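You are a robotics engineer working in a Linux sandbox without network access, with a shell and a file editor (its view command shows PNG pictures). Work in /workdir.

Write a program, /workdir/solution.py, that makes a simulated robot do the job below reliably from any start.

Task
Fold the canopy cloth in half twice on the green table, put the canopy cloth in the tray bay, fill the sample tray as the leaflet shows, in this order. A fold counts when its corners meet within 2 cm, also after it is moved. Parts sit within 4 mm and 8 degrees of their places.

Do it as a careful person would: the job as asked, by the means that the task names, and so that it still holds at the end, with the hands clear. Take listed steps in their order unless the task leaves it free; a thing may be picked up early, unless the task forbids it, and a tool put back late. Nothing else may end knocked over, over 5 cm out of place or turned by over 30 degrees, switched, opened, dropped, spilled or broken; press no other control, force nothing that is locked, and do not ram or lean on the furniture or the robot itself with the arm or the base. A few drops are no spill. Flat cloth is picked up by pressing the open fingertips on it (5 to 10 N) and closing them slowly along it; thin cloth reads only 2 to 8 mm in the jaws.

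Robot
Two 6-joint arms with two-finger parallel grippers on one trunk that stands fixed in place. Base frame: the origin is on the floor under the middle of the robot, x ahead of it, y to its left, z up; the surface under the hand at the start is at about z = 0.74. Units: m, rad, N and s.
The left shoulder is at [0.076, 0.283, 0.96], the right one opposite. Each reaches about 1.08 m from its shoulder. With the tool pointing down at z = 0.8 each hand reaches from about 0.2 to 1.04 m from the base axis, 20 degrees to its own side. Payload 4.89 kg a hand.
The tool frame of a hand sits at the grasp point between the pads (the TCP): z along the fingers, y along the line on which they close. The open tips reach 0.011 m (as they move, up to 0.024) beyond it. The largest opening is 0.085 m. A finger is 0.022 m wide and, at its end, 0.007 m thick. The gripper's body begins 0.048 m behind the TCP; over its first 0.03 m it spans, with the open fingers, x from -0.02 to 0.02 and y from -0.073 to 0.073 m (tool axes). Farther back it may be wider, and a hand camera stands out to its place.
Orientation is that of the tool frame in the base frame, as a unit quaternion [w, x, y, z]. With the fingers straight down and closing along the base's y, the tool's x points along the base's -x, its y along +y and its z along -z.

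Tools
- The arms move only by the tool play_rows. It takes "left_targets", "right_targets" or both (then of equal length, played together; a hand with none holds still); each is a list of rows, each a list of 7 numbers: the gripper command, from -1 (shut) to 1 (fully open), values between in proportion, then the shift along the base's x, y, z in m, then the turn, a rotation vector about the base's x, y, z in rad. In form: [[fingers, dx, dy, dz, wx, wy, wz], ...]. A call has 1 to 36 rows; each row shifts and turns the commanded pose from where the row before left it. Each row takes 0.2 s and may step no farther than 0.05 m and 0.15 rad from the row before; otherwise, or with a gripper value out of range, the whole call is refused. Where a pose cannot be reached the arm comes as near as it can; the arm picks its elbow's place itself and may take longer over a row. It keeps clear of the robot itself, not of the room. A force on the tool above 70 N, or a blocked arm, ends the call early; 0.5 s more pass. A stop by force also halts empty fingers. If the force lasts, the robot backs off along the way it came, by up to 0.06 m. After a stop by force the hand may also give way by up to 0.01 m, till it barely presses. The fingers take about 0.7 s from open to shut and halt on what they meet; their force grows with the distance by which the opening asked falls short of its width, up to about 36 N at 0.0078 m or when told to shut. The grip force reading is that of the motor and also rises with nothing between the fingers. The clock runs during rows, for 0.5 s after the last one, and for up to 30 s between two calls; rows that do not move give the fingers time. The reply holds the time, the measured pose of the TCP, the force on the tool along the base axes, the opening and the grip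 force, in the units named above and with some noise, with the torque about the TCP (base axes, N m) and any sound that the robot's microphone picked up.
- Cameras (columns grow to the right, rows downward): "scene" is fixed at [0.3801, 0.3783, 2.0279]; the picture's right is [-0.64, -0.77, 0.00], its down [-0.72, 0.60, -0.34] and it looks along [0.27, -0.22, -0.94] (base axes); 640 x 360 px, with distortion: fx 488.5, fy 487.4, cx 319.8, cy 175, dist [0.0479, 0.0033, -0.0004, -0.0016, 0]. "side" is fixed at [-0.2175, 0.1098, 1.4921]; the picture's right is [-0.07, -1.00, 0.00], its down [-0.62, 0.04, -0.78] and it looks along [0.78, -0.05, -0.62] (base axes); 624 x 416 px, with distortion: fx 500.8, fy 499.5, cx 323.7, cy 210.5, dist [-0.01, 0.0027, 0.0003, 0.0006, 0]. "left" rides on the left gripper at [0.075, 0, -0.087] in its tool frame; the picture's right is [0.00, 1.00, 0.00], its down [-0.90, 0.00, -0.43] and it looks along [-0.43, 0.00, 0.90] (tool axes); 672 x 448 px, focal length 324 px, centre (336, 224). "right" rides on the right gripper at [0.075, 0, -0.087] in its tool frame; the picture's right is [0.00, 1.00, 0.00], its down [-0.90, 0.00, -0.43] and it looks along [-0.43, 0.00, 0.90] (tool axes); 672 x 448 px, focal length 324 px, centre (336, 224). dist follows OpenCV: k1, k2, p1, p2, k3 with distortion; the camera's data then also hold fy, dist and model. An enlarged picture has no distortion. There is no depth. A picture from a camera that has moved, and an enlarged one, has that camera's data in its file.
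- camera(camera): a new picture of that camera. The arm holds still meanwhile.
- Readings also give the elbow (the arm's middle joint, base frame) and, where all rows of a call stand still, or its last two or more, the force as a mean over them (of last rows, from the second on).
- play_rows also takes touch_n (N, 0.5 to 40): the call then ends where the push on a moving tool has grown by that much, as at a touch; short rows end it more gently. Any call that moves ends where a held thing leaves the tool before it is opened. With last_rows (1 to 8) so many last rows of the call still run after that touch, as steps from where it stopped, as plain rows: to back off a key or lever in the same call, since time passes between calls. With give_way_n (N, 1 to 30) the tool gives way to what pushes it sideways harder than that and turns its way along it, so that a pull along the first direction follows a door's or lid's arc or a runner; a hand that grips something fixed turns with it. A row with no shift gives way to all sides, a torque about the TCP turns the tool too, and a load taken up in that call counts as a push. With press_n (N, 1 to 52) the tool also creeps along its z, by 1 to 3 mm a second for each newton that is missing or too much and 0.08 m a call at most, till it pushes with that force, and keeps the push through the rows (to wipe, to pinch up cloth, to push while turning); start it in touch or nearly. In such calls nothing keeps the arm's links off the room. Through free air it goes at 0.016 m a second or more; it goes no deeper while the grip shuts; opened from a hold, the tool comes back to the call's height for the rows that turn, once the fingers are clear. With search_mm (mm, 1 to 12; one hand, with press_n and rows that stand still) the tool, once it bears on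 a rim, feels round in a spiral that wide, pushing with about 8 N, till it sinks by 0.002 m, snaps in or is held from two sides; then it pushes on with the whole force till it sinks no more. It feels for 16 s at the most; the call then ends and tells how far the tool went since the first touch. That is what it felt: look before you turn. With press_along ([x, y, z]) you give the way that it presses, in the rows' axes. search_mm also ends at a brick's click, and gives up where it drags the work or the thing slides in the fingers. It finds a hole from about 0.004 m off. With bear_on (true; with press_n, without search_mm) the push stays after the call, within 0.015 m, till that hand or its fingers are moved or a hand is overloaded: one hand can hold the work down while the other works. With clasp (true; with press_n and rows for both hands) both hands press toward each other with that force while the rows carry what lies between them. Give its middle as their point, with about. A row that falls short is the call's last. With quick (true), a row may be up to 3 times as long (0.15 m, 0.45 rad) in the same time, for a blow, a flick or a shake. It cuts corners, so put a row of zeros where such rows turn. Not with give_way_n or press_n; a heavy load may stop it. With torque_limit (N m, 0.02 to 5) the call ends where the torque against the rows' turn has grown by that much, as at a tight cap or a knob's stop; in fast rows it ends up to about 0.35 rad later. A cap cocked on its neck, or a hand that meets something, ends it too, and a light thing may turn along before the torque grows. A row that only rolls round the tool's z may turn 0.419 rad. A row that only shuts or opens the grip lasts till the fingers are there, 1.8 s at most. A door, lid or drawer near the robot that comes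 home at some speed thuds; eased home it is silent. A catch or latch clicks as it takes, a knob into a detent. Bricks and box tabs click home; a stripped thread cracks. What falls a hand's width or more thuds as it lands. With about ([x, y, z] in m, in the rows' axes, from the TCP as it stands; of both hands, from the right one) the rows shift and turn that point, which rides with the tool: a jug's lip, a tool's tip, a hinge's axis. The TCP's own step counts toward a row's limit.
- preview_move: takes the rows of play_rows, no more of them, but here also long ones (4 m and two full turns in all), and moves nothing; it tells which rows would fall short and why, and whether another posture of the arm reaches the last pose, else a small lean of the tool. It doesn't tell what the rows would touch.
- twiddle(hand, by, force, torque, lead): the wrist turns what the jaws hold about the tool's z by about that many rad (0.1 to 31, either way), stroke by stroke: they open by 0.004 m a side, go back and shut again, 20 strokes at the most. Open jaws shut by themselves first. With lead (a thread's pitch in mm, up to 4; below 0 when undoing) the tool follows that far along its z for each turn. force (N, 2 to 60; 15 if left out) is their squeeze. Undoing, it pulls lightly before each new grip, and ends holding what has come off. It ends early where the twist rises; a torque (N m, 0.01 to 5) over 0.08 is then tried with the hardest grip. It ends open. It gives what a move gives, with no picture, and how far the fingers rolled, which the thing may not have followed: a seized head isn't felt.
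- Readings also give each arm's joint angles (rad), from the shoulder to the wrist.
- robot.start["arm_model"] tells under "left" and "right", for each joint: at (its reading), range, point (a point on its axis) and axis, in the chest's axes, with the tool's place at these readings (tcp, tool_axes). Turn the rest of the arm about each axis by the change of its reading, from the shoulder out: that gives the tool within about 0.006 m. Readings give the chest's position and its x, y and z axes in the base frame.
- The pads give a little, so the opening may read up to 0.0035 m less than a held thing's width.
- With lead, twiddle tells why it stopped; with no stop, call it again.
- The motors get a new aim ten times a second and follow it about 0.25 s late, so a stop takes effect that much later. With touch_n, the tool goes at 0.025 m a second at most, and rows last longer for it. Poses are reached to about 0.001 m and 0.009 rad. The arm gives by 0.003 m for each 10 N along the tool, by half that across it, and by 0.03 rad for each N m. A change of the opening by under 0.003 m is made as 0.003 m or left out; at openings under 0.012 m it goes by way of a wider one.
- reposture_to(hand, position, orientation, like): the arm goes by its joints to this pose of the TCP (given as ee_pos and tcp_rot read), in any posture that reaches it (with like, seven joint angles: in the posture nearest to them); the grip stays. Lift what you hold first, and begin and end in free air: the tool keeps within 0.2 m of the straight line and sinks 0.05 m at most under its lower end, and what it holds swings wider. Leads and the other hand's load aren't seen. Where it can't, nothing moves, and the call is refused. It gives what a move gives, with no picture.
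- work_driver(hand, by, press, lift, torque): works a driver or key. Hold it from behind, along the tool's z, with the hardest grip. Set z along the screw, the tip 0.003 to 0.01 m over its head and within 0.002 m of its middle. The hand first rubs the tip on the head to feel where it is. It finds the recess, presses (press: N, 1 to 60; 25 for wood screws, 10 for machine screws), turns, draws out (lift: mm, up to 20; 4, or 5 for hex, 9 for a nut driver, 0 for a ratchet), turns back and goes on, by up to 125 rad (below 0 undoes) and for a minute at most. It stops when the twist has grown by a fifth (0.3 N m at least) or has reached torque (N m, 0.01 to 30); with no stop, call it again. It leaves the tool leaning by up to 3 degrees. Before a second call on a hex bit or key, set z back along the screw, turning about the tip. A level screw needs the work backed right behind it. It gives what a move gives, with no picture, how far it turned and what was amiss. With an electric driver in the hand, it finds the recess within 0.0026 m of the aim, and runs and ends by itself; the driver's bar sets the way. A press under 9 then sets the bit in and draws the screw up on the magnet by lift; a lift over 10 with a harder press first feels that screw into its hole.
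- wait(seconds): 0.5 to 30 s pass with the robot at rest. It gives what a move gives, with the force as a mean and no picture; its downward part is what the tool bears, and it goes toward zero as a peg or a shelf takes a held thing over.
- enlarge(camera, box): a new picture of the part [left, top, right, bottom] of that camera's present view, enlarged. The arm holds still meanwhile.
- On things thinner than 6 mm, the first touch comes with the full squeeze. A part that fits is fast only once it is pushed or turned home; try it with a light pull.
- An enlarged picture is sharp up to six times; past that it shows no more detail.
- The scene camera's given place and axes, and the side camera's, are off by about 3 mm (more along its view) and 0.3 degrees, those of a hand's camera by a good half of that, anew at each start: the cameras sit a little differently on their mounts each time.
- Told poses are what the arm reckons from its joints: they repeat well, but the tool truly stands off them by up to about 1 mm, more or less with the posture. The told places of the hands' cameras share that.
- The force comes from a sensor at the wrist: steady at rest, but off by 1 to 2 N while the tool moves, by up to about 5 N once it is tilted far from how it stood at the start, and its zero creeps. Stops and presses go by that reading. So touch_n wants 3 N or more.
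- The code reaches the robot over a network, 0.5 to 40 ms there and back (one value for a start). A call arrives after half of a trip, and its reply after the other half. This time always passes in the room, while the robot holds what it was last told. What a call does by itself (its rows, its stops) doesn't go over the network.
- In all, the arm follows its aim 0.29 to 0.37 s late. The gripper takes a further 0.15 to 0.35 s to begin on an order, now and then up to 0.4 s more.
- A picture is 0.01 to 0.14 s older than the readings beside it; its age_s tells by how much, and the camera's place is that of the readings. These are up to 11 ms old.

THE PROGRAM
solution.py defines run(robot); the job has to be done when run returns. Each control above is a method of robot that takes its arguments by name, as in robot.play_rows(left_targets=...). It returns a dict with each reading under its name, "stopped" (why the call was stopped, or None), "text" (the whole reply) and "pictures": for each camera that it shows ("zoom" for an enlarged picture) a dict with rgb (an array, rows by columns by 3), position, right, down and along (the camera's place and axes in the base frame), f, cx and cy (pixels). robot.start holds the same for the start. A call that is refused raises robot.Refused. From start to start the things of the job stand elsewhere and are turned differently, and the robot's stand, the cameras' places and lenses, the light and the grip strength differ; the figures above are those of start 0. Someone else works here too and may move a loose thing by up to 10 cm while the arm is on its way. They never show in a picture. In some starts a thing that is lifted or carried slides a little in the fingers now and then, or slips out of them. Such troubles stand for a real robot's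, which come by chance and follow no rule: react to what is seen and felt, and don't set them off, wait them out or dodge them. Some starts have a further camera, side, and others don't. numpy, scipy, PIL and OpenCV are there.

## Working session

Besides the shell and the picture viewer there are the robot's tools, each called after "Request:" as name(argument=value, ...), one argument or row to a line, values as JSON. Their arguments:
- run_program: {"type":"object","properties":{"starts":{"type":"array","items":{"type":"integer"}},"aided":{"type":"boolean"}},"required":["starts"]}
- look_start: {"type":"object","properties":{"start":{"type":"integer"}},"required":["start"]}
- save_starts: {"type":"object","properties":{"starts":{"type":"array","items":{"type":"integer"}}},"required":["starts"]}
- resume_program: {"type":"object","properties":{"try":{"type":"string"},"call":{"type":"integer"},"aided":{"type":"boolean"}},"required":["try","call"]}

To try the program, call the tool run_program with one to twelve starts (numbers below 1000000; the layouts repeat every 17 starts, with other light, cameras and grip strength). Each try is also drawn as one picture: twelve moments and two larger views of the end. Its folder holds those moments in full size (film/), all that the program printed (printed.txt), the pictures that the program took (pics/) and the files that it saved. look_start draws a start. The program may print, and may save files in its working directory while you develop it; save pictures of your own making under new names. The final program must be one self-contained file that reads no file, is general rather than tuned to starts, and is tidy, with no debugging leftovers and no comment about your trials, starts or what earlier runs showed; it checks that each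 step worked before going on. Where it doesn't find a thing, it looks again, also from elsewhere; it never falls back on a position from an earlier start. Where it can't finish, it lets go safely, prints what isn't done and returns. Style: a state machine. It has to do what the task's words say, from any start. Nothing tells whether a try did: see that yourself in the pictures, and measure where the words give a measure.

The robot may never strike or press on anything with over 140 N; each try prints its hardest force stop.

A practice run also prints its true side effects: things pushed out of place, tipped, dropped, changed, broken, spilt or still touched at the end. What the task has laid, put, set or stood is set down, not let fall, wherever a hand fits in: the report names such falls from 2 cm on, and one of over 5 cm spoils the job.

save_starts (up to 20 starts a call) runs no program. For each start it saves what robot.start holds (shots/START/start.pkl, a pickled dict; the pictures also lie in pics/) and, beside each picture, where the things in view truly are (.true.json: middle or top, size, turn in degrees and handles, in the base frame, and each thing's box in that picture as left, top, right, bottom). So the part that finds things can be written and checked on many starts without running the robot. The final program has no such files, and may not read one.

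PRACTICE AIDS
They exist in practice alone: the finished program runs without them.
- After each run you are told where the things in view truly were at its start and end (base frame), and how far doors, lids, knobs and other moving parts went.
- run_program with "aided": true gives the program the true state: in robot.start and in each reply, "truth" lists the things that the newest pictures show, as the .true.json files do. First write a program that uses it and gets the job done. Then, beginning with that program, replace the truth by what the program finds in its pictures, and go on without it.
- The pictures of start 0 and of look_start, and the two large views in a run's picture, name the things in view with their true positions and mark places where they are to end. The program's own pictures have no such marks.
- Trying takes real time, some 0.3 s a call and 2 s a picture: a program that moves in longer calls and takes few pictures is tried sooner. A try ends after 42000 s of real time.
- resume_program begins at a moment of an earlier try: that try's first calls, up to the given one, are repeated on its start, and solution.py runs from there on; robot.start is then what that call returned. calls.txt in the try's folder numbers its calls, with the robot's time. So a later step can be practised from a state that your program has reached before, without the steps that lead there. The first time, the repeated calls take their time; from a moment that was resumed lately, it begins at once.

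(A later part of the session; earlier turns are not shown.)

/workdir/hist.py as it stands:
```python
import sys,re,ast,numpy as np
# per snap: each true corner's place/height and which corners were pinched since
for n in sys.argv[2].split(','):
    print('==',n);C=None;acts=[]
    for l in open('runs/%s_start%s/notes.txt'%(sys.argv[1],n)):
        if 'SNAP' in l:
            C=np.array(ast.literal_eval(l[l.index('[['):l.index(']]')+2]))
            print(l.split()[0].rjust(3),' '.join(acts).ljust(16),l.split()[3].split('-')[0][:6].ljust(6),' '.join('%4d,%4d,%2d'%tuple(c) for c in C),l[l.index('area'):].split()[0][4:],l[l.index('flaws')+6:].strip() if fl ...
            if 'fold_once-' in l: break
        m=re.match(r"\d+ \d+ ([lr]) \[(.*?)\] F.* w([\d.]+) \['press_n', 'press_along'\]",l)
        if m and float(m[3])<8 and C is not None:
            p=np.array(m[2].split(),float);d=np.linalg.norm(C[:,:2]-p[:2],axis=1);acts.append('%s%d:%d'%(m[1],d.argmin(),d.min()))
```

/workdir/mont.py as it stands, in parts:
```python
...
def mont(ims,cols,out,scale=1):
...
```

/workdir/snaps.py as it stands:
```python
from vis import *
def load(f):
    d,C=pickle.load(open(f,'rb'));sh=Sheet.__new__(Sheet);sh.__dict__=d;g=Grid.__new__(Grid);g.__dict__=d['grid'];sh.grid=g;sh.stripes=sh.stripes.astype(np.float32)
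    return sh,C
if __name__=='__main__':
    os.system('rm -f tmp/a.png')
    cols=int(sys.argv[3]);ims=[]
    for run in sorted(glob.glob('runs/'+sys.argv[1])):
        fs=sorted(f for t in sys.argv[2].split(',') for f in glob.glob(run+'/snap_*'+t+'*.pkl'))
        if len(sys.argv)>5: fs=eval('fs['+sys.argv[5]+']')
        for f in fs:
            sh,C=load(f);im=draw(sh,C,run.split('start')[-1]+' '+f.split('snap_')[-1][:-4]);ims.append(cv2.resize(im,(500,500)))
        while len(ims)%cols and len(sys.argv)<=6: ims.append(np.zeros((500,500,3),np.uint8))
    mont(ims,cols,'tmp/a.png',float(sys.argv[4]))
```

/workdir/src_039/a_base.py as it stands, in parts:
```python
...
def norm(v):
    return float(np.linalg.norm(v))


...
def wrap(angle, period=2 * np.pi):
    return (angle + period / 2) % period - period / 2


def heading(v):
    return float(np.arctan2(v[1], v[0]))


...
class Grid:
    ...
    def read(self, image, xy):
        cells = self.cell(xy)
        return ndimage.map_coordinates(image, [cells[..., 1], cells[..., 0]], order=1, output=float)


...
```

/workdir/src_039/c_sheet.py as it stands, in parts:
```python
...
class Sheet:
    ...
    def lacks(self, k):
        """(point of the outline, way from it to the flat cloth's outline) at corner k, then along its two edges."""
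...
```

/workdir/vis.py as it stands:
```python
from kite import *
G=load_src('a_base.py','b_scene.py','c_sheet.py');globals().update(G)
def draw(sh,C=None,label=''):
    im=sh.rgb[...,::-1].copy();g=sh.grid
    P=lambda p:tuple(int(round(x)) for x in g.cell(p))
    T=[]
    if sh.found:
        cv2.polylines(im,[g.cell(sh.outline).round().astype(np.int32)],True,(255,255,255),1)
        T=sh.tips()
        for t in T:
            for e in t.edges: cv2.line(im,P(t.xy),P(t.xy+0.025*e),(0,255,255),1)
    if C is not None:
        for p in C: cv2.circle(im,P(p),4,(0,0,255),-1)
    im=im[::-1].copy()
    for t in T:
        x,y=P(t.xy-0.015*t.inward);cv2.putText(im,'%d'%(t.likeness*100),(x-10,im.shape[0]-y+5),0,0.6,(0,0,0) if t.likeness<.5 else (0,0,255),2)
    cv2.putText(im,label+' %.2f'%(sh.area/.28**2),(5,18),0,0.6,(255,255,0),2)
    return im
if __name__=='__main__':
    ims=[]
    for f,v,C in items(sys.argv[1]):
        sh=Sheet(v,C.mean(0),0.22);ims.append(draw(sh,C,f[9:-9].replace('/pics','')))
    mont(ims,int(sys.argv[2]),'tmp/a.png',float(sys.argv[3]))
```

Request:
resume_program(
  try="039_start424",
  call=103,
  aided=true,
)

```text
start 424: the program ran to its end; ended at 276 s after 27 calls; force stops 0; side effects: sc cloth is still touched; picture: runs/041_start424/film.png
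truly, at the start (base frame, m): canopy cloth middle [0.856, 0.357, 0.768], its own corners [[0.902, 0.456, 0.741], [0.872, 0.356, 0.741], [0.859, 0.284, 0.758], [0.848, 0.375, 0.768]], 18% lying open; green table top [0.919, 0.156, 0.74], turned -135.0 degrees; tray bay top [0.742, 0.015, 0.745], turned -135.0 degrees; red sample handle middle [0.714, -0.298, 0.779], turned -30.0 degrees; black sample handle middle [0.761, -0.237, 0.779], turned -44.0 degrees; blue sample handle middle [0.596, -0.11, 0.779], turned 130.0 degrees; yellow sample handle middle [0.494, -0.04, 0.779], turned 11.0 degrees; black sample runner middle [0.446, -0.111, 0.762], turned 22.0 degrees; white sample runner middle [0.437, 0.074, 0.762], turned 102.0 degrees; brown sample knob middle [0.382, -0.059, 0.759], turned -112.0 degrees; pink sample knob middle [0.678, -0.223, 0.759], turned -121.0 degrees; brown sample ferrule middle [0.529, 0.011, 0.767], turned 102.0 degrees; gold sample ferrule middle [0.491, -0.136, 0.767], turned -121.0 degrees; silver sample finial middle [0.661, -0.154, 0.755], turned 119.0 degrees; teal sample finial middle [0.548, -0.22, 0.755], turned -91.0 degrees; sample tray middle [0.677, 0.08, 0.752], turned -135.0 degrees
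truly, at the end (base frame, m): canopy cloth middle [0.808, 0.337, 0.743], its own corners [[0.949, 0.39, 0.755], [0.76, 0.193, 0.741], [0.752, 0.189, 0.742], [0.953, 0.387, 0.756]], 50% lying open; green table top [0.919, 0.156, 0.74], turned -135.0 degrees; tray bay top [0.742, 0.015, 0.745], turned -135.0 degrees; red sample handle middle [0.714, -0.298, 0.779], turned -30.0 degrees; black sample handle middle [0.761, -0.237, 0.779], turned -44.0 degrees; blue sample handle middle [0.596, -0.11, 0.779], turned 130.0 degrees; yellow sample handle middle [0.494, -0.04, 0.779], turned 11.0 degrees; black sample runner middle [0.446, -0.111, 0.762], turned 22.0 degrees; white sample runner middle [0.437, 0.074, 0.762], turned 102.0 degrees; brown sample knob middle [0.382, -0.059, 0.759], turned -112.0 degrees; pink sample knob middle [0.678, -0.223, 0.759], turned -121.0 degrees; brown sample ferrule middle [0.529, 0.011, 0.767], turned 102.0 degrees; gold sample ferrule middle [0.491, -0.136, 0.767], turned -121.0 degrees; silver sample finial middle [0.661, -0.154, 0.755], turned 119.0 degrees; teal sample finial middle [0.548, -0.22, 0.755], turned -91.0 degrees; sample tray middle [0.677, 0.08, 0.752], turned -135.0 degrees
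3 start ['11/7 z1', '5/4 z11', '6/3 z1', '4/1 z1'] [ -66. -161.] 0.98
[[-202, -298, 1], [70, -293, 11], [78, -25, 1], [-202, -21, 1]] top14 pairs[269, 272, 392]
[ 1.  -1.1  4.4] [1.  0.8 8.1]
13 pulled ['10/6 z1', '5/4 z11', '6/3 z1', '4/0 z1'] [ -69. -158.] 0.99
[[-206, -298, 1], [69, -293, 11], [75, -21, 1], [-209, -18, 1]] top13 pairs[272, 275, 394]
flat [[-206, -298, 1], [69, -293, 11], [75, -21, 1], [-209, -18, 1]] top13 pairs[272, 275, 394]
[(array([ 1., -1.,  8.]), 0.002), (array([-0.,  1.,  6.]), 0.002)]
pinched [[-206, -283, 1], [68, -279, 11], [73, -30, 1], [-210, -32, 1]] top28 pairs[248, 251, 376]
up [[-187, -2, 26], [85, -20, 20], [94, -12, 21], [-188, 0, 21]] top162 pairs[5, 12, 282]
laid [[-187, -144, 15], [86, -139, 1], [95, -141, 2], [-187, -139, 16]] top18 pairs[5, 9, 282]
```

```bash
cd /workdir; cat > rem.py <<'EOF'
from snaps import *
import re
# each remedy: flaw/true/z before > after, cloth shift
def ev(f):
    sh,C=load(f);sh.depth=cv2.distanceTransform(sh.mask.astype(np.uint8),cv2.DIST_L2,5)*.001;o=[]
    for k in range(4):
        p,w=sh.lacks(k)[0];c=C[np.linalg.norm(C[:,:2]-p-w,axis=1).argmin()];o.append((norm(w)*1000,norm(c[:2]-p-w)*1000,c[2]*1000,np.degrees(wrap(heading(w),np.pi/2))))
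    return o,C
R=[]
for run in sorted(glob.glob('runs/'+sys.argv[1])):
    fs=sorted(glob.glob(run+'/snap_*.pkl'));tags=re.findall(r' ([a-z])([0-3]) ',open(run+'/printed.txt').read())
    for (a,b),(t,k) in zip([(a,b) for a,b in zip(fs,fs[1:]) if 'smooth-' in b],tags):
        if t not in sys.argv[2]: continue
        (A,C),(B,D)=ev(a),ev(b);k=int(k)
        R.append('%s %s %s k%d %2d/%2d z%-2d a%3d > %2d/%2d z%-2d moved %2d'%(t,run[-3:],a.split('snap_')[1][:3],k,*A[k],*B[k][:3],norm((D-C).mean(0))*1000))
R.sort();h=(len(R)+1)//2
for a,b in zip(R[:h],R[h:]+['']): print(a,' | ',b)
EOF
python rem.py '039*' bo
```

```text
b 408 100 k2 10/ 8 z1  a-18 > 12/11 z2  moved 15  |  b 420 187 k0 11/ 9 z7  a 39 >  9/ 4 z10 moved 37
b 408 113 k2 10/ 7 z1  a-10 >  8/ 9 z5  moved 34  |  b 420 193 k1  8/ 9 z13 a 44 >  8/ 9 z14 moved  0
b 408 174 k1  7/ 6 z4  a 18 >  5/ 5 z6  moved  1  |  b 420 377 k3 15/13 z1  a 32 > 10/18 z1  moved  1
b 408 180 k2  9/ 8 z5  a-14 >  3/ 2 z6  moved  1  |  b 420 390 k3 11/20 z1  a 26 > 11/20 z1  moved  0
b 408 193 k1  7/ 6 z3  a 15 >  6/ 6 z5  moved  0  |  b 420 441 k0 13/15 z11 a-26 > 10/10 z8  moved  3
b 409 157 k0 12/10 z6  a-41 >  2/ 0 z7  moved  3  |  b 420 454 k0  9/ 9 z8  a 24 > 10/10 z13 moved  3
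b 409 163 k2 15/12 z1  a-29 >  5/ 3 z3  moved  3  |  b 422 075 k2  8/10 z3  a 21 >  3/ 4 z3  moved  1
b 409 177 k3  6/ 3 z1  a-34 >  6/ 2 z1  moved  0  |  b 423 081 k2 10/10 z6  a 27 >  8/ 8 z6  moved  1
b 409 210 k2 12/10 z1  a-44 >  5/ 2 z1  moved  3  |  b 423 098 k2  7/ 6 z3  a 17 >  7/ 6 z4  moved  0
b 409 224 k3 11/ 9 z1  a-18 >  6/ 4 z1  moved  1  |  b 424 113 k0 11/11 z1  a-22 > 11/10 z2  moved 39
b 410 145 k0  8/ 5 z3  a 41 >  4/ 2 z5  moved  1  |  b 424 132 k0  9/ 8 z1  a-27 > 22/24 z-10 moved 61
b 410 151 k2  7/ 6 z1  a-44 >  6/ 5 z1  moved  0  |  b 424 167 k2  6/ 1 z1  a-26 >  4/ 0 z1  moved  0
b 413 114 k1 23/34 z7  a 36 > 14/22 z6  moved  3  |  b 424 222 k2 11/ 8 z1  a-19 >  6/ 2 z1  moved  2
b 413 124 k2  8/ 7 z4  a-25 >  4/ 2 z4  moved  1  |  b 424 228 k3 11/10 z8  a 24 > 11/10 z8  moved  0
b 413 130 k3 16/14 z1  a 31 >  4/ 4 z2  moved  4  |  b 424 244 k3 10/ 9 z8  a 26 > 11/11 z8  moved  0
b 413 143 k1 14/23 z6  a 27 > 14/21 z6  moved  0  |  b 424 295 k0 12/12 z1  a-37 >  9/ 8 z1  moved  8
b 413 257 k2 20/33 z4  a-15 > 11/17 z13 moved  6  |  b 424 308 k0  9/ 9 z1  a-33 > 10/ 9 z1  moved  5
b 413 278 k2  8/13 z13 a 36 >  8/14 z15 moved  3  |  o 408 106 k2 12/11 z2  a-14 > 10/ 7 z1  moved  1
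b 413 328 k1  9/ 7 z1  a-23 >  8/ 7 z1  moved  7  |  o 408 186 k1  6/ 6 z6  a 16 >  7/ 6 z3  moved  0
b 413 341 k1  7/ 5 z1  a-22 >  8/ 6 z1  moved  7  |  o 409 179 k3  6/ 2 z1  a-37 >  4/ 1 z1  moved  1
b 414 161 k0 16/24 z1  a 13 > 10/14 z1  moved  4  |  o 409 230 k3  6/ 4 z1  a-21 >  3/ 2 z1  moved  1
b 414 178 k0 11/20 z1  a 15 > 11/19 z1  moved  0  |  o 410 157 k2  6/ 5 z1  a-41 >  5/ 3 z1  moved  0
b 414 233 k3  9/ 8 z8  a 29 >  9/ 6 z10 moved  1  |  o 410 164 k0  6/ 3 z5  a 31 >  3/ 0 z4  moved  0
b 414 246 k3  7/ 6 z8  a 20 > 12/10 z8  moved 13  |  o 413 136 k1 14/22 z6  a 19 > 14/23 z6  moved  0
b 414 297 k0  9/ 7 z1  a-24 > 10/11 z6  moved 43  |  o 413 271 k2 11/17 z13 a-43 >  8/13 z13 moved  1
b 414 316 k0  9/ 7 z1  a-24 > 12/11 z3  moved 36  |  o 413 334 k1  8/ 7 z1  a-16 >  7/ 5 z1  moved  0
b 414 373 k3 15/20 z10 a-25 >  6/ 6 z11 moved  3  |  o 414 171 k0 10/14 z1  a 19 > 11/20 z1  moved  1
b 414 386 k3  6/ 5 z8  a 21 >  6/ 4 z11 moved  0  |  o 414 239 k3  9/ 6 z10 a 40 >  7/ 6 z8  moved  1
b 417 082 k2  7/ 4 z1  a-30 >  4/ 2 z1  moved  0  |  o 414 309 k0 12/ 9 z6  a-26 >  9/ 7 z1  moved  1
b 417 088 k3  9/ 8 z1  a-27 > 14/12 z1  moved  0  |  o 414 379 k3  6/ 6 z11 a 41 >  6/ 5 z8  moved  1
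b 417 105 k3 11/ 8 z1  a 32 > 11/ 9 z1  moved  0  |  o 417 098 k3 14/12 z1  a 27 > 11/ 8 z1  moved  1
b 417 156 k0 11/11 z6  a 18 >  8/ 7 z8  moved  1  |  o 417 168 k0  9/ 9 z8  a 26 >  9/ 9 z5  moved  1
b 417 162 k2  9/ 6 z1  a-32 >  7/ 4 z1  moved  0  |  o 417 175 k2  7/ 4 z1  a-34 >  6/ 2 z1  moved  0
b 417 182 k0  8/ 9 z5  a 16 >  8/ 8 z6  moved  7  |  o 417 271 k3 10/ 7 z1  a-36 >  8/ 6 z1  moved  2
b 417 188 k2  6/ 4 z1  a-27 >  6/ 4 z1  moved  0  |  o 418 316 k2  9/12 z9  a 25 >  8/ 8 z8  moved  0
b 417 243 k2  8/ 6 z1  a-38 >  4/ 1 z1  moved  1  |  o 418 384 k1 10/ 9 z1  a-20 >  9/ 9 z1  moved  0
b 417 257 k3 12/ 9 z1  a-35 > 10/ 7 z1  moved 21  |  o 420 103 k0 10/ 9 z15 a-42 >  7/ 5 z14 moved  1
b 417 278 k3  8/ 6 z1  a-33 >  8/ 7 z1  moved  0  |  o 420 110 k3 13/10 z6  a-24 >  5/ 3 z5  moved  1
b 418 310 k2 14/19 z12 a-40 >  9/12 z9  moved 39  |  o 420 173 k0 12/12 z12 a-18 > 10/ 8 z7  moved  3
b 418 323 k2  8/ 8 z8  a 21 >  9/10 z9  moved  8  |  o 420 180 k1  8/10 z14 a-42 >  7/ 9 z13 moved  0
b 418 378 k1 11/11 z1  a-22 > 10/ 9 z1  moved 15  |  o 420 383 k3 10/18 z1  a 25 > 11/20 z1  moved  0
b 418 391 k1  9/ 9 z1  a -9 > 10/11 z2  moved 42  |  o 420 447 k0 10/10 z8  a 21 >  9/ 9 z8  moved  0
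b 420 091 k0 15/24 z7  a-43 >  9/ 9 z15 moved  4  |  o 423 091 k2  8/ 8 z6  a 25 >  7/ 6 z3  moved  1
b 420 097 k3 15/11 z8  a-35 > 13/10 z6  moved 62  |  o 424 125 k0 11/10 z2  a-31 >  9/ 8 z1  moved  1
b 420 117 k0  7/ 5 z14 a-32 >  7/ 5 z14 moved  0  |  o 424 230 k3 11/10 z8  a 28 >  9/ 9 z8  moved  1
b 420 161 k0 12/11 z6  a 24 > 12/11 z12 moved  3  |  o 424 237 k2  6/ 2 z1  a-32 >  4/ 3 z1  moved  1
b 420 167 k1 10/15 z7  a-30 >  8/10 z14 moved  1  |  o 424 301 k0  9/ 8 z1  a-30 >  9/ 9 z1  moved  0
```

```bash
cd /workdir; python hist.py 039 413,418,420 | grep -v smooth; python - <<'EOF'
from snaps import *
ims=[]
for n,lo,hi in ((413,153,252),(420,199,372),(418,403,999)):
    for f in sorted(glob.glob('runs/039_start%d/snap_*.pkl'%n)):
        c=int(f.split('snap_')[1][:3])
        if lo<c<=hi: sh,C=load(f);ims.append(cv2.resize(draw(sh,C,'%d %d'%(n,c)),(320,320)))
mont(ims,5,'tmp/a.png',1)
EOF
```

```text
== 413
 24                  calibr -186,-108,15 -107, -55, 0  -30,  77, 1 -111,  45, 1 0.25 
 30                  spread -119,-181,16  -39,-134, 1   59, -18, 1  -16, -30, 1 0.26 
 49 l3:61 r2:67      spread -160,-179, 1   49,-209, 1   82, -78, 6  -69, -78, 3 0.65 
 68 r2:30            spread -249, -88, 1  -84,-264, 8  117,-115, 7  -64,-213, 1 0.50 
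 74                  spread    5,   5, 9 -158, -22, 8 -198,-281, 8 -137, -73, 2 0.46 
 80                  spread   68,-254, 9   87,-174, 8 -123, -15, 9   33,-168, 1 0.41 
 99 l2:43 r3:43      spread   68,-256,11   62, -18, 5 -206, -22, 3 -184,-279, 1 0.88 [ 3. 22.  8. 12.]
171 l2:98 r1:99      turn_o   96,-121, 7   86,-177, 8 -189,-178, 4 -181,-107, 3 0.59 
177                  spread -201,-187, 7 -190,-134, 9   79,-140, 5   64,-209, 3 0.59 
198 l1:96            spread -233,-175, 7 -205,-131, 9   72,-119, 3   37,-229, 3 0.64 
204                  spread   33,-339, 7  -11,-311,10  -37, -39, 3   73, -74, 3 0.62 
225 l2:32 r3:45      spread   93,-288, 9   29,-266,10  -81, -12, 1   79, -10, 2 0.66 
231                  spread   80, -18, 9   61, -82,10 -185,-189, 1 -179, -34, 2 0.64 
252 l3:45 r1:27      spread   58, -37, 5   81,-279, 1 -198,-298, 5 -215, -20, 2 0.98 [ 3.  3. 20.  3.]
302 l3:102 r0:95     turn_o   84,-188,20   82,-102, 4 -198,-107, 2 -187,-183, 7 0.62 
323 l2:43 r0:43      spread   84,-285, 1   59, -18, 4 -216, -29, 2 -191,-307, 1 0.98 [ 3. 10.  5.  3.]
353                  centre   96,-292, 1   61, -21, 4 -210, -39, 2 -173,-320, 1 0.97 [2. 9. 5. 3.]
371 l2:139 r1:137    fold_o   89,-147,15   77,-143,19 -196,-141, 2 -188,-141, 2 0.50 
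== 418
 23                  calibr -166,-146,12 -109, -64, 1  -71,  52, 1 -134,  78, 1 0.31 
 29                  spread -153,-124,17  -69,-113, 1   65,-113, 1   84, -42, 1 0.36 
 48 l0:47 r3:45      spread -203, -20, 7 -161,-238, 1   44,-247, 3   61, -30, 2 0.81 
 54                  spread -229,-252, 2  -59,-305, 0   57,-174, 4  -52, -43, 2 0.67 
 76 l0:49 r2:44      spread -210, -21, 1  -78,-203,10   19,-126, 1  -27,-139, 1 0.52 
 82                  spread   22,-267, 1   70, -36,10  -34, -17, 1  -10, -46, 1 0.51 
 88                  spread   24,-269, 1   73, -36,10  -35, -17, 1   -4, -51, 1 0.53 
101 l0:46            spread -203, -18, 1 -196,-258,13 -106,-211, 1 -138,-229,22 0.28 
107                  spread -176,-102, 1   61,-146,14   35, -54, 1   45, -84,17 0.27 
129 l0:59 r3:14      spread -244, -76, 1    5,-116,19   78,-168, 1  -64,-155, 2 0.52 
135                  spread   90,-321, 1  -78,-127,18 -100, -39, 1    1,-133, 2 0.51 
157 l1:41 r3:41      spread    6,-207,10 -166,  -1,11  -84,  -4, 1    4, -41, 1 0.51 
163                  spread -175,-108, 9   36, -18,11   38,-100, 1  -23,-177, 1 0.48 
185 l0:66 r1:59      spread -205, -88, 1   50, -92,13   62,-230, 1  -83,-195, 1 0.63 
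191                  spread -169,-262, 1  -51, -69,12   88,-110, 1  -11,-224, 2 0.56 
197                  spread -118,-260, 1  -56, -41,12   90, -39, 1   25,-175, 2 0.56 
218 l1:18 r3:53      spread -103,-239,16 -255, -34,16 -114,-112, 1   -2, -89, 2 0.61 
224                  spread -185, -43,16   56, -48,13  -89,-116, 1 -119,-215, 2 0.56 
246 l0:44            spread -218, -30, 5   30, -65,24   91,-264, 1 -184,-301, 3 0.90 [ 3.  1. 52. 12.]
252                  spread   27,-311, 1 -140,-167,24  -84,   5, 1   88, -91, 3 0.61 
258                  spread   42,-336, 5 -124,-182,21 -103, -28, 1   88, -86, 3 0.62 
277 l1:15 r3:45      spread -136,-289,10 -337,-106, 4 -165,-197, 1   60,-111, 1 0.64 
283                  spread   81,-111, 9   -8,-368,-7   28,-199, 1 -128, -21, 1 0.54 
305 l3:47 r0:44      spread   45, -25,20   59,-296, 1 -221,-298, 1 -227, -19, 5 0.98 [1. 4. 8. 3.]
351 l3:104 r0:102    turn_o   87,-180,13   92,-105, 5 -194,-102, 3 -188,-176, 5 0.62 
373 l2:47 r1:45      spread   46,-306, 1   37, -22, 5 -238, -28, 3 -229,-307, 4 1.00 [ 1. 11.  3.  3.]
403                  centre   84,-303, 2   66, -28, 5 -210, -39, 3 -181,-322, 4 0.97 [ 1. 11.  2.  3.]
421 l2:104 r1:98     turn_o   80,-104, 8   77,-173, 5 -202,-183, 4 -197,-108, 1 0.63 
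427                  spread -152,  13, 8  -84,  -1, 5  -47,-244, 4 -123,-262, 1 0.50 
433                  spread -134,-240, 7 -154,-177, 4   34, -19, 4   88, -74, 1 0.51 
455 l1:104 r2:36     spread -137,-189, 2 -154, -98,15 -103,-206, 4   84, -74, 1 0.40 
== 420
 23                  calibr -243,-156,13 -143,-130, 1  -19, -49, 1 -133, -67,25 0.31 
 29                  spread   85, -97,13  -17, -64, 1 -147,   5, 1  -63,-117, 6 0.33 
 48 l2:60            spread   36,-107,21 -176,-253, 1 -268,-112, 9 -140,-187, 2 0.46 
 54                  spread  -47,   7,20  102,-204, 1  -40,-292, 9   37,-152, 2 0.45 
 76 l0:43 r3:38      spread -218, -36,14   48,  -5, 1   90,-276,10 -179,-293,14 0.97 [14.  7.  4.  9.]
129                  spread -228,-253, 7 -145,  -2, 1  110,-102, 9   -3,-285,14 0.74 
151 r2:43            spread -219,-297,10 -229, -24, 2   45, -15, 8   45,-290,15 0.97 [11.  7.  4.  4.]
217 r2:99            turn_o -202,-108, 5 -187,-195, 1   71,-178, 9   74,-104, 1 0.62 
235 l0:49 r3:43      spread   -1,-174, 1  -91,-196, 2   62, -83,12   34, -15, 1 0.34 
241                  spread  -73,-137, 6 -121, -24, 1   24,-146,10   82, -91, 1 0.36 
263 l1:46 r3:46      spread -146,-158,14 -220, -16, 1  -43,-126, 7   44, -38, 1 0.41 
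269                  spread  -88, -11,17   54, -74, 1 -146,-105, 7 -149,-230, 1 0.41 
291 l0:42 r1:42      spread   -7,-227, 7   58, -56, 1 -179,-110, 7 -194,-231, 1 0.59 
297                  spread -114,-215, 7   63,-267, 0   17, -48, 7 -103, -22, 1 0.57 
319 l0:21 r2:29      spread -309, -71, 1 -158,-232,18   13, -29,17  -96,-128, 5 0.55 
325                  spread   18,-285, 1   97, -85,18 -154, -10,11  -24, -72, 5 0.55 
344 l2:54 r1:34      spread   39,-236, 1   45, -36,19 -215, -73,21 -222,-216, 1 0.69 
350                  spread -186,-139, 1 -193,-250,20   61,-189,22   45, -40, 1 0.54 
372 l0:47 r3:43      spread -237, -28, 1 -248,-282, 3   30,-312, 1   37, -29, 1 0.97 [ 4.  3.  3. 12.]
414 l0:87 r3:102     turn_o -198,-191, 2 -196,-114, 2   85,-104, 6   75,-175, 2 0.62 
436 l1:46 r2:44      spread -223,-296,13 -229, -33, 2   52, -25, 2   50,-303, 6 0.98 [12.  2.  2.  4.]
```

View /workdir/tmp/a.png

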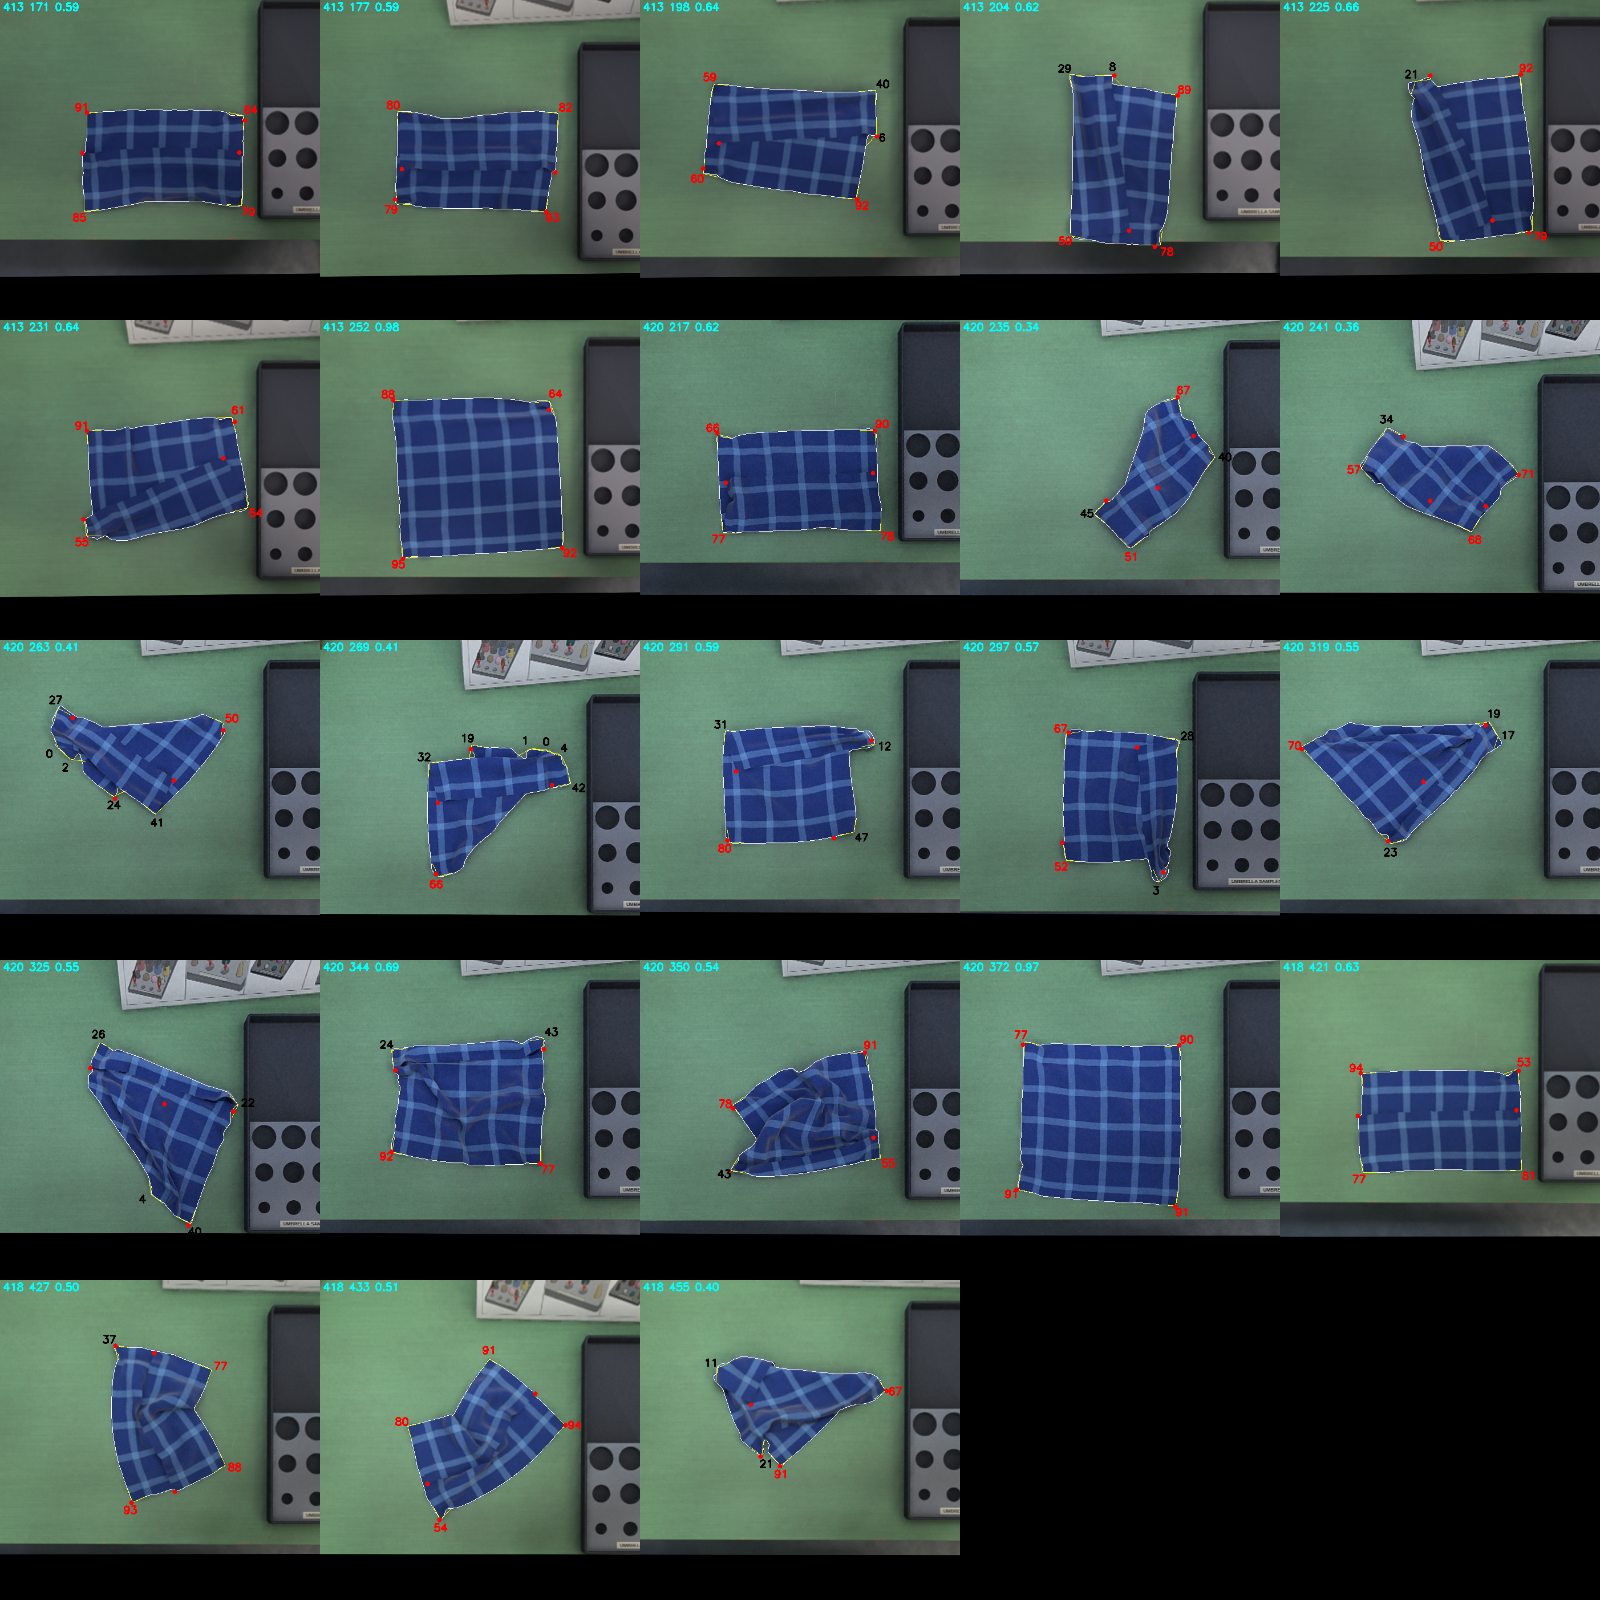

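```bash
cd /workdir; python - <<'EOF'
import glob,re
for f in sorted(glob.glob('runs/03[179]*/notes.txt')):
    out=[];last=0
    for l in open(f):
        if 'SNAP' in l and 'area' in l:
            n=int(l.split()[0]);tag=l.split()[3]
            if not tag.startswith(('spread','calib')): break
            out.append(('s' if n-last<9 else 'P')+l[l.index('area')+6:l.index('area')+8]);last=n;t=l.split()[1]
    print(f[5:17],t,' '.join(out))
EOF
python - <<'EOF'
from snaps import *
ims=[]
for run in sorted(glob.glob('runs/03[179]*')):
    last=0
    for f in sorted(glob.glob(run+'/snap_*.pkl')):
        c=int(f.split('snap_')[1][:3]);d=c-last;last=c
        if 'spread-' not in f or d<9: continue
        sh,C=load(f)
        if .70<sh.area/.0784<.88: ims.append(cv2.resize(draw(sh,C,'%s %d'%(run[-3:],c)),(320,320)))
print(len(ims));mont(ims[:20],5,'tmp/a.png',1)
EOF
```

```text
031_start204 215 P32 P37 s36 P65 s51 P97
031_start205 149 P37 P48 s52 P98
031_start206 159 P22 P62 s56 P00
031_start207 411 P36 P50 s48 P80 s65 P41 s41 s45 P33 s34 P77 s54 P99
031_start208 178 P28 s32 P44 s44 P98
031_start209 233 P24 s26 P61 s57 P84 s66 P01
031_start210 311 P29 P30 P30 P30 P29 s32 P82 P84 P84
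031_start213 458 P29 P76 s66 P81 P80 s75 P83 P83 P83 P80 s66 P99
031_start215 281 P28 s32 P73 s62 P69 P63 s57 P98
031_start216 153 P31 P66 s62 P87
031_start217 308 P29 P29 P30 P31 P33 P74 s66 P66 P43
031_start219 146 P17 P48 s47 P92
037_start309 147 P36 P53 s49 P99
037_start311 443 P24 s26 P67 s49 s51 P35 s36 s36 P37 s39 P47 s46 P76 s59 P93
037_start312 390 P29 s30 s34 P75 s54 s53 P58 s51 s53 P38 s39 P51 s51 P94
037_start313 146 P31 P71 s65 P99
037_start314 391 P28 P35 s35 s36 P55 s55 P49 s48 P45 s48 P94 s78 P98
037_start315 151 P29 P80 s67 P97
037_start316 172 P31 s36 P76 s67 s65 P95
037_start317 167 P28 s32 P53 s54 P94
037_start318 902 P31 s35 P42 s41 s39 P59 s50 P97 P97 P97 P97 P97 P94 P97 P97 P97 P98 P96 P96 P97 P97
037_start319 246 P29 s43 s42 P51 s59 P69 s59 s53 P99
037_start320 415 P26 P58 s58 P74 s62 s54 P46 s47 P82 s62 P43 s44 P91
037_start322 500 P17 s21 s22 P29 s30 P50 s48 P49 P62 s58 P57 s51 s51 P28 s29 P85 s65 P98
039_start408 212 P32 P37 s37 P74 s75 P97
039_start409 314 P37 s39 P44 s41 s42 P43 s42 s42 P51 s51 s50 P91
039_start410 302 P22 s23 s24 P31 s31 P66 s56 P91 s69 P95
039_start412 178 P28 s32 P57 s52 s56 P99
039_start413 216 P25 s26 P65 P50 s46 s41 P88
039_start414 363 P29 s31 s35 P28 s34 P20 s19 P35 s35 P84 s80 P96
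039_start417 144 P29 P80 s66 P91
039_start418 706 P31 s36 P81 s67 P52 s51 s53 P28 s27 P52 s51 P51 s48 P63 s56 s56 P61 s56 P90 s61 s62 P64 s54 P98
039_start420 173 P31 s33 P46 s45 P97
039_start422 152 P26 P56 s48 P97
039_start423 142 P17 P51 s45 P95
039_start424 227 P17 s21 s22 P34 s36 P54 s52 P99
31
```

View /workdir/tmp/a.png

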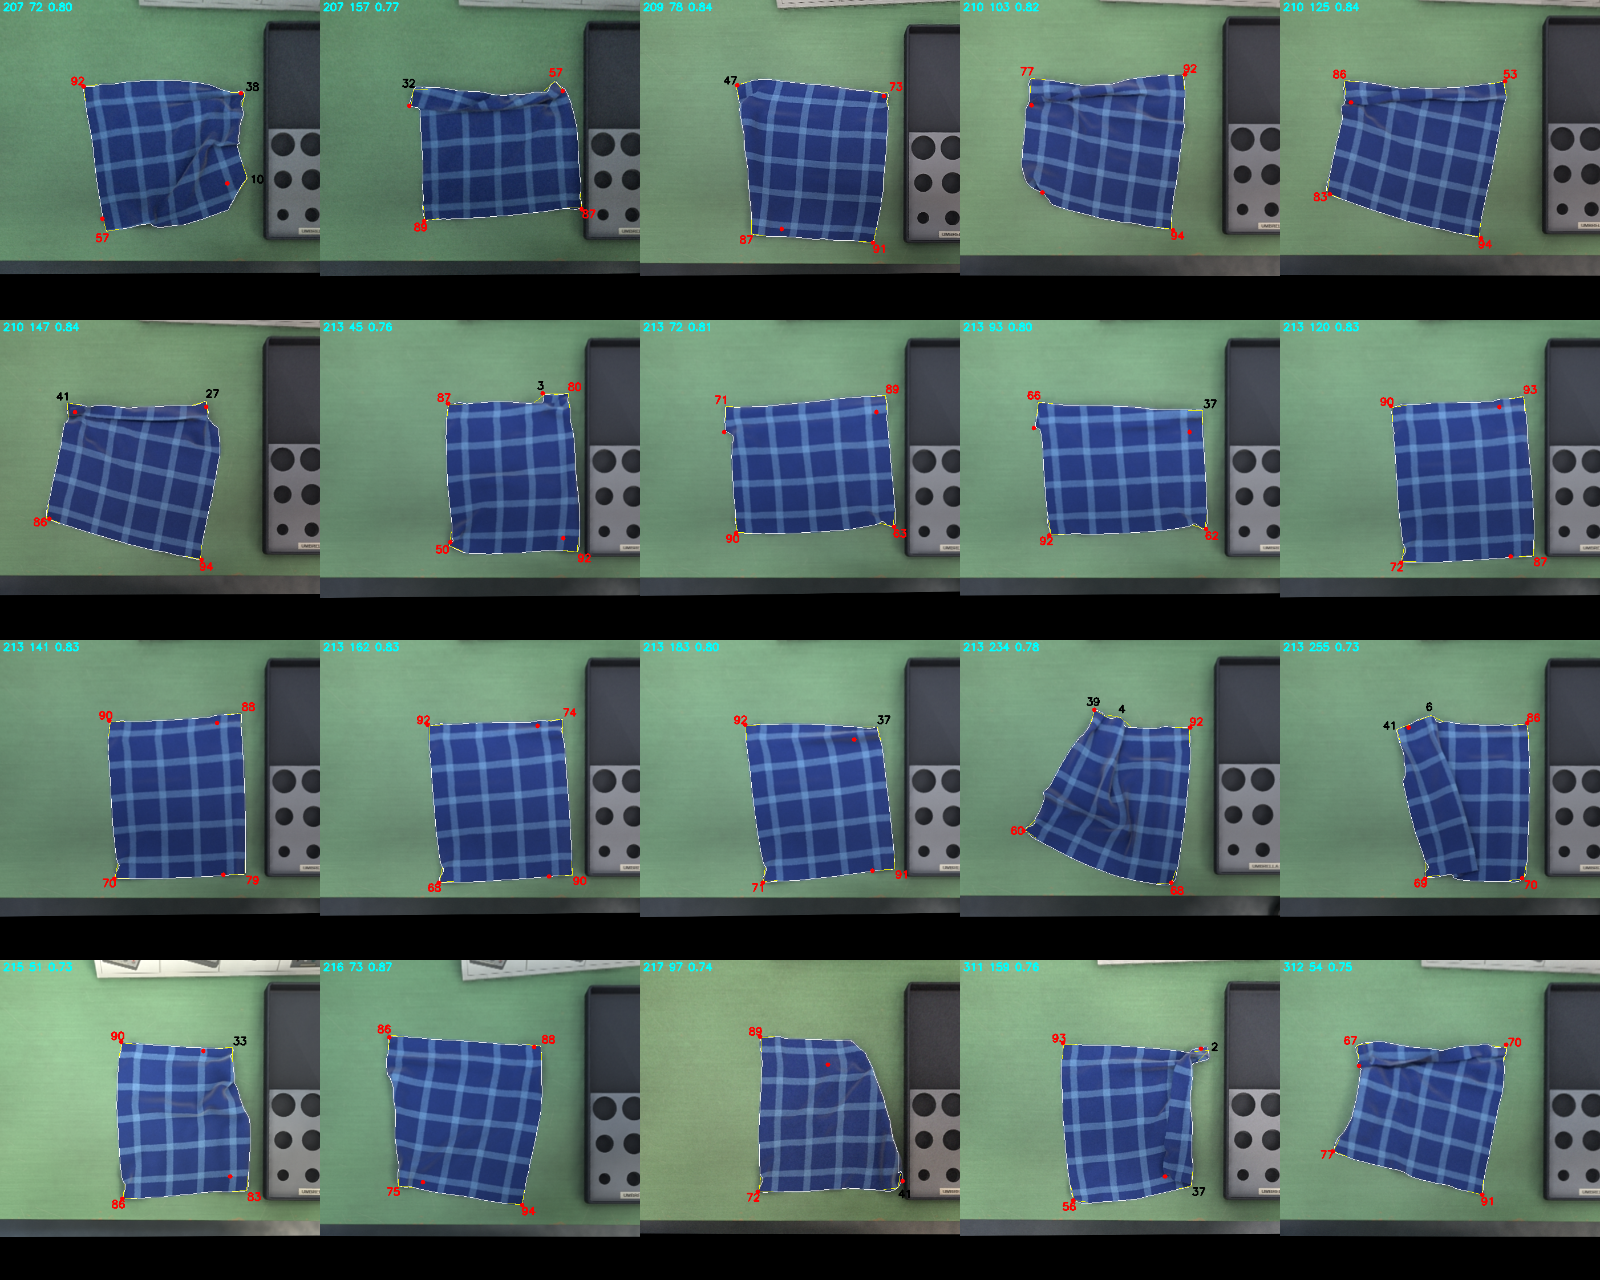

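```bash
cd /workdir
sed -n 1,130p src/b_scene.py
```

```text
# ---------------------------------------------------------------- seeing the table and the tray

TABLE_HEIGHT = 0.74
TABLE = np.array([1.2, 0.68])
FRONT = -TABLE[1] / 2
TRAY = np.array([0.212, 0.37])
RIM, PLATE, FLOOR = 0.024, 0.018, 0.005
BAY = np.array([0.0, 0.092])
BAY_SIZE = np.array([0.2, 0.174])
SOCKETS = [(np.array([x, y]), width / 2)
           for y, widths in ((-0.023, (0.041, 0.041)), (-0.083, (0.031, 0.0364)), (-0.143, (0.02, 0.025)))
           for x, width in zip((-0.075, -0.025, 0.025, 0.075), widths + widths[::-1])]


def log_colours(rgb, blur=0.0):
    rgb = rgb.astype(np.float32)
    return np.log((cv2.GaussianBlur(rgb, (0, 0), blur) if blur else rgb) + 4)


def greenness(rgb):
    """About 1 on the table's own colour, 0 on anything else."""
    red, green, blue = log_colours(rgb, 0.7).transpose(2, 0, 1)
    excess = green - np.maximum(red, blue)
    level = np.median(excess[excess > 0.1]) if (excess > 0.1).any() else 1.0
    return np.clip(excess / level, 0, 1).astype(np.float32)


def brightness(rgb):
    return np.sqrt(rgb.astype(np.float32).mean(-1) / 255)


def locate(grid, layers, reach, yaws):
    """Where, and how turned, stencils fit best on maps; layers are (map, stencil). Gives (score, xy, yaw)."""
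    reach = round(reach / grid.step) * grid.step
    points = Grid([-reach] * 2, [reach] * 2, grid.step).points()[..., :2]
    best = (-np.inf, None, 0.0)
    for yaw in yaws:
        score = 0
        for image, stencil in layers:
            weights = stencil(turned(points, -yaw)).astype(np.float32)
            score = score + cv2.filter2D(image.astype(np.float32), -1, weights / np.abs(weights).sum(),
                                         borderType=cv2.BORDER_CONSTANT)
        _, top, _, cell = cv2.minMaxLoc(score)
        if top > best[0]:
            best = (top, grid.place(cell), yaw)
    return best


class Edges:
    """Points on the edges of a thing, in its own frame, with normals toward the brighter side."""

    def __init__(self, points, normals):
        self.points, self.normals = np.array(points), np.array(normals)

    @staticmethod
    def line(start, end, z, count):
        """A straight edge that is brighter on its left."""
        normal = at(left_of(unit(np.subtract(end, start))), 0)
        return Edges(np.linspace(at(start, z), at(end, z), count), [normal] * count)

    @staticmethod
    def ring(centre, radius, z, count=24):
        normals = np.array([at(toward(angle), 0) for angle in np.arange(count) * 2 * np.pi / count])
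        return Edges(at(centre, z) + radius * normals, normals)

    @staticmethod
    def joined(pieces):
        return Edges(np.vstack([e.points for e in pieces]), np.vstack([e.normals for e in pieces]))

    def find(self, view, image, frame, reach, least):
        """The edges that the picture shows within reach of where the frame has them, with their pixels."""
        steps = np.linspace(-reach, reach, 41)
        probes = frame.to_base(self.points[:, None] + steps[:, None] * self.normals[:, None])
        pixel_step = np.median(np.linalg.norm(np.diff(view.pixel(probes), axis=1), axis=-1))
        blur = max(1.0, 1.0 / pixel_step)
        slope = ndimage.gaussian_filter1d(view.sample(probes, image), blur, axis=1, order=1, mode="nearest")
        if image.ndim == 3:
            slope = np.linalg.norm(slope, axis=-1)
        rows, peak = np.arange(len(slope)), slope[:, 1:-1].argmax(1) + 1
        before, top, after = (slope[rows, peak + k] for k in (-1, 0, 1))
        good = view.shows(probes).all(1) & (top * blur * 2.5 > least) & (top > np.maximum(before, after))
        shift = np.clip((after - before) / np.maximum(2 * (2 * top - before - after), 1e-9), -1, 1)
        spots = self.points + (steps[peak] + shift * (steps[1] - steps[0]))[:, None] * self.normals
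        return Edges(self.points[good], self.normals[good]), view.pixel(frame.to_base(spots[good]))

    def misfit(self, view, pixels, frame):
        heights = frame.origin[2] + self.points[:, 2:]
        return ((frame.from_base(view.ground(pixels, heights)) - self.points) * self.normals).sum(1)


def align(frame, view, layers, reaches, tolerance, turning=True):
    """Fits the frame to edges; layers are (edges, image, least step). Gives it with the number that fit."""
    misfit, free = np.array([]), np.array([1, 1, turning])
    for reach in reaches:
        found = [edges.find(view, image, frame, reach, least) for edges, image, least in layers]
        edges, pixels = Edges.joined([e for e, _ in found]), np.vstack([p for _, p in found])
        if len(pixels) < 10:
            return frame, 0
        fit = optimize.least_squares(
            lambda v: np.append(edges.misfit(view, pixels, frame.nudged(*v * free)), 0.02 * v * [1, 1, 0.1]),
            np.zeros(3), loss="cauchy", f_scale=max(tolerance / 2, reach / 8))
        frame, misfit = frame.nudged(*fit.x * free), fit.fun[:-3]
    return frame, int((np.abs(misfit) < tolerance).sum())


def find_table(views):
    """The frame at the middle of the table's top, y away from the robot, or None."""
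    grid = Grid([-0.4, -1.2], [2.0, 1.2], 0.008)
    points = grid.points(TABLE_HEIGHT)
    evidence = sum(view.shows(points) * np.where(view.sample(points, greenness(view.rgb)) > 0.5, 1.0, -0.4)
                   for view in views)
    layers = [(evidence, lambda p: inside(p, TABLE))]
    _, _, yaw = locate(grid, layers, 0.7, np.radians(np.arange(0, 180, 3)))
    score, xy, yaw = locate(grid, layers, 0.7, yaw + np.radians(np.arange(-2, 2.1, 0.5)))
    if score < 0.15:
        return None
    return Frame(at(xy, TABLE_HEIGHT), wrap(yaw + np.pi * (xy @ left_of(toward(yaw)) < 0)))


def table_error(view):
    """How the table's edges lie off the view's frame, or None if too little of them is seen."""
    x, y = TABLE / 2
    corners = [(-x, y), (-x, -y), (x, -y), (x, y)]
    edges = Edges.joined([Edges.line(a, b, 0.0, int(norm(np.subtract(a, b)) * 100)) for a, b in zip(corners, corners[1:])])
    hidden_side = ((view.eye - edges.points) * edges.normals).sum(1) > -0.02
    edges = Edges(edges.points[hidden_side], edges.normals[hidden_side])
    frame, count = align(Frame([0, 0, 0], 0), view, [(edges, greenness(view.rgb), 0.3)], (0.025, 0.01), 0.002)
    return frame if count >= 25 else None
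```

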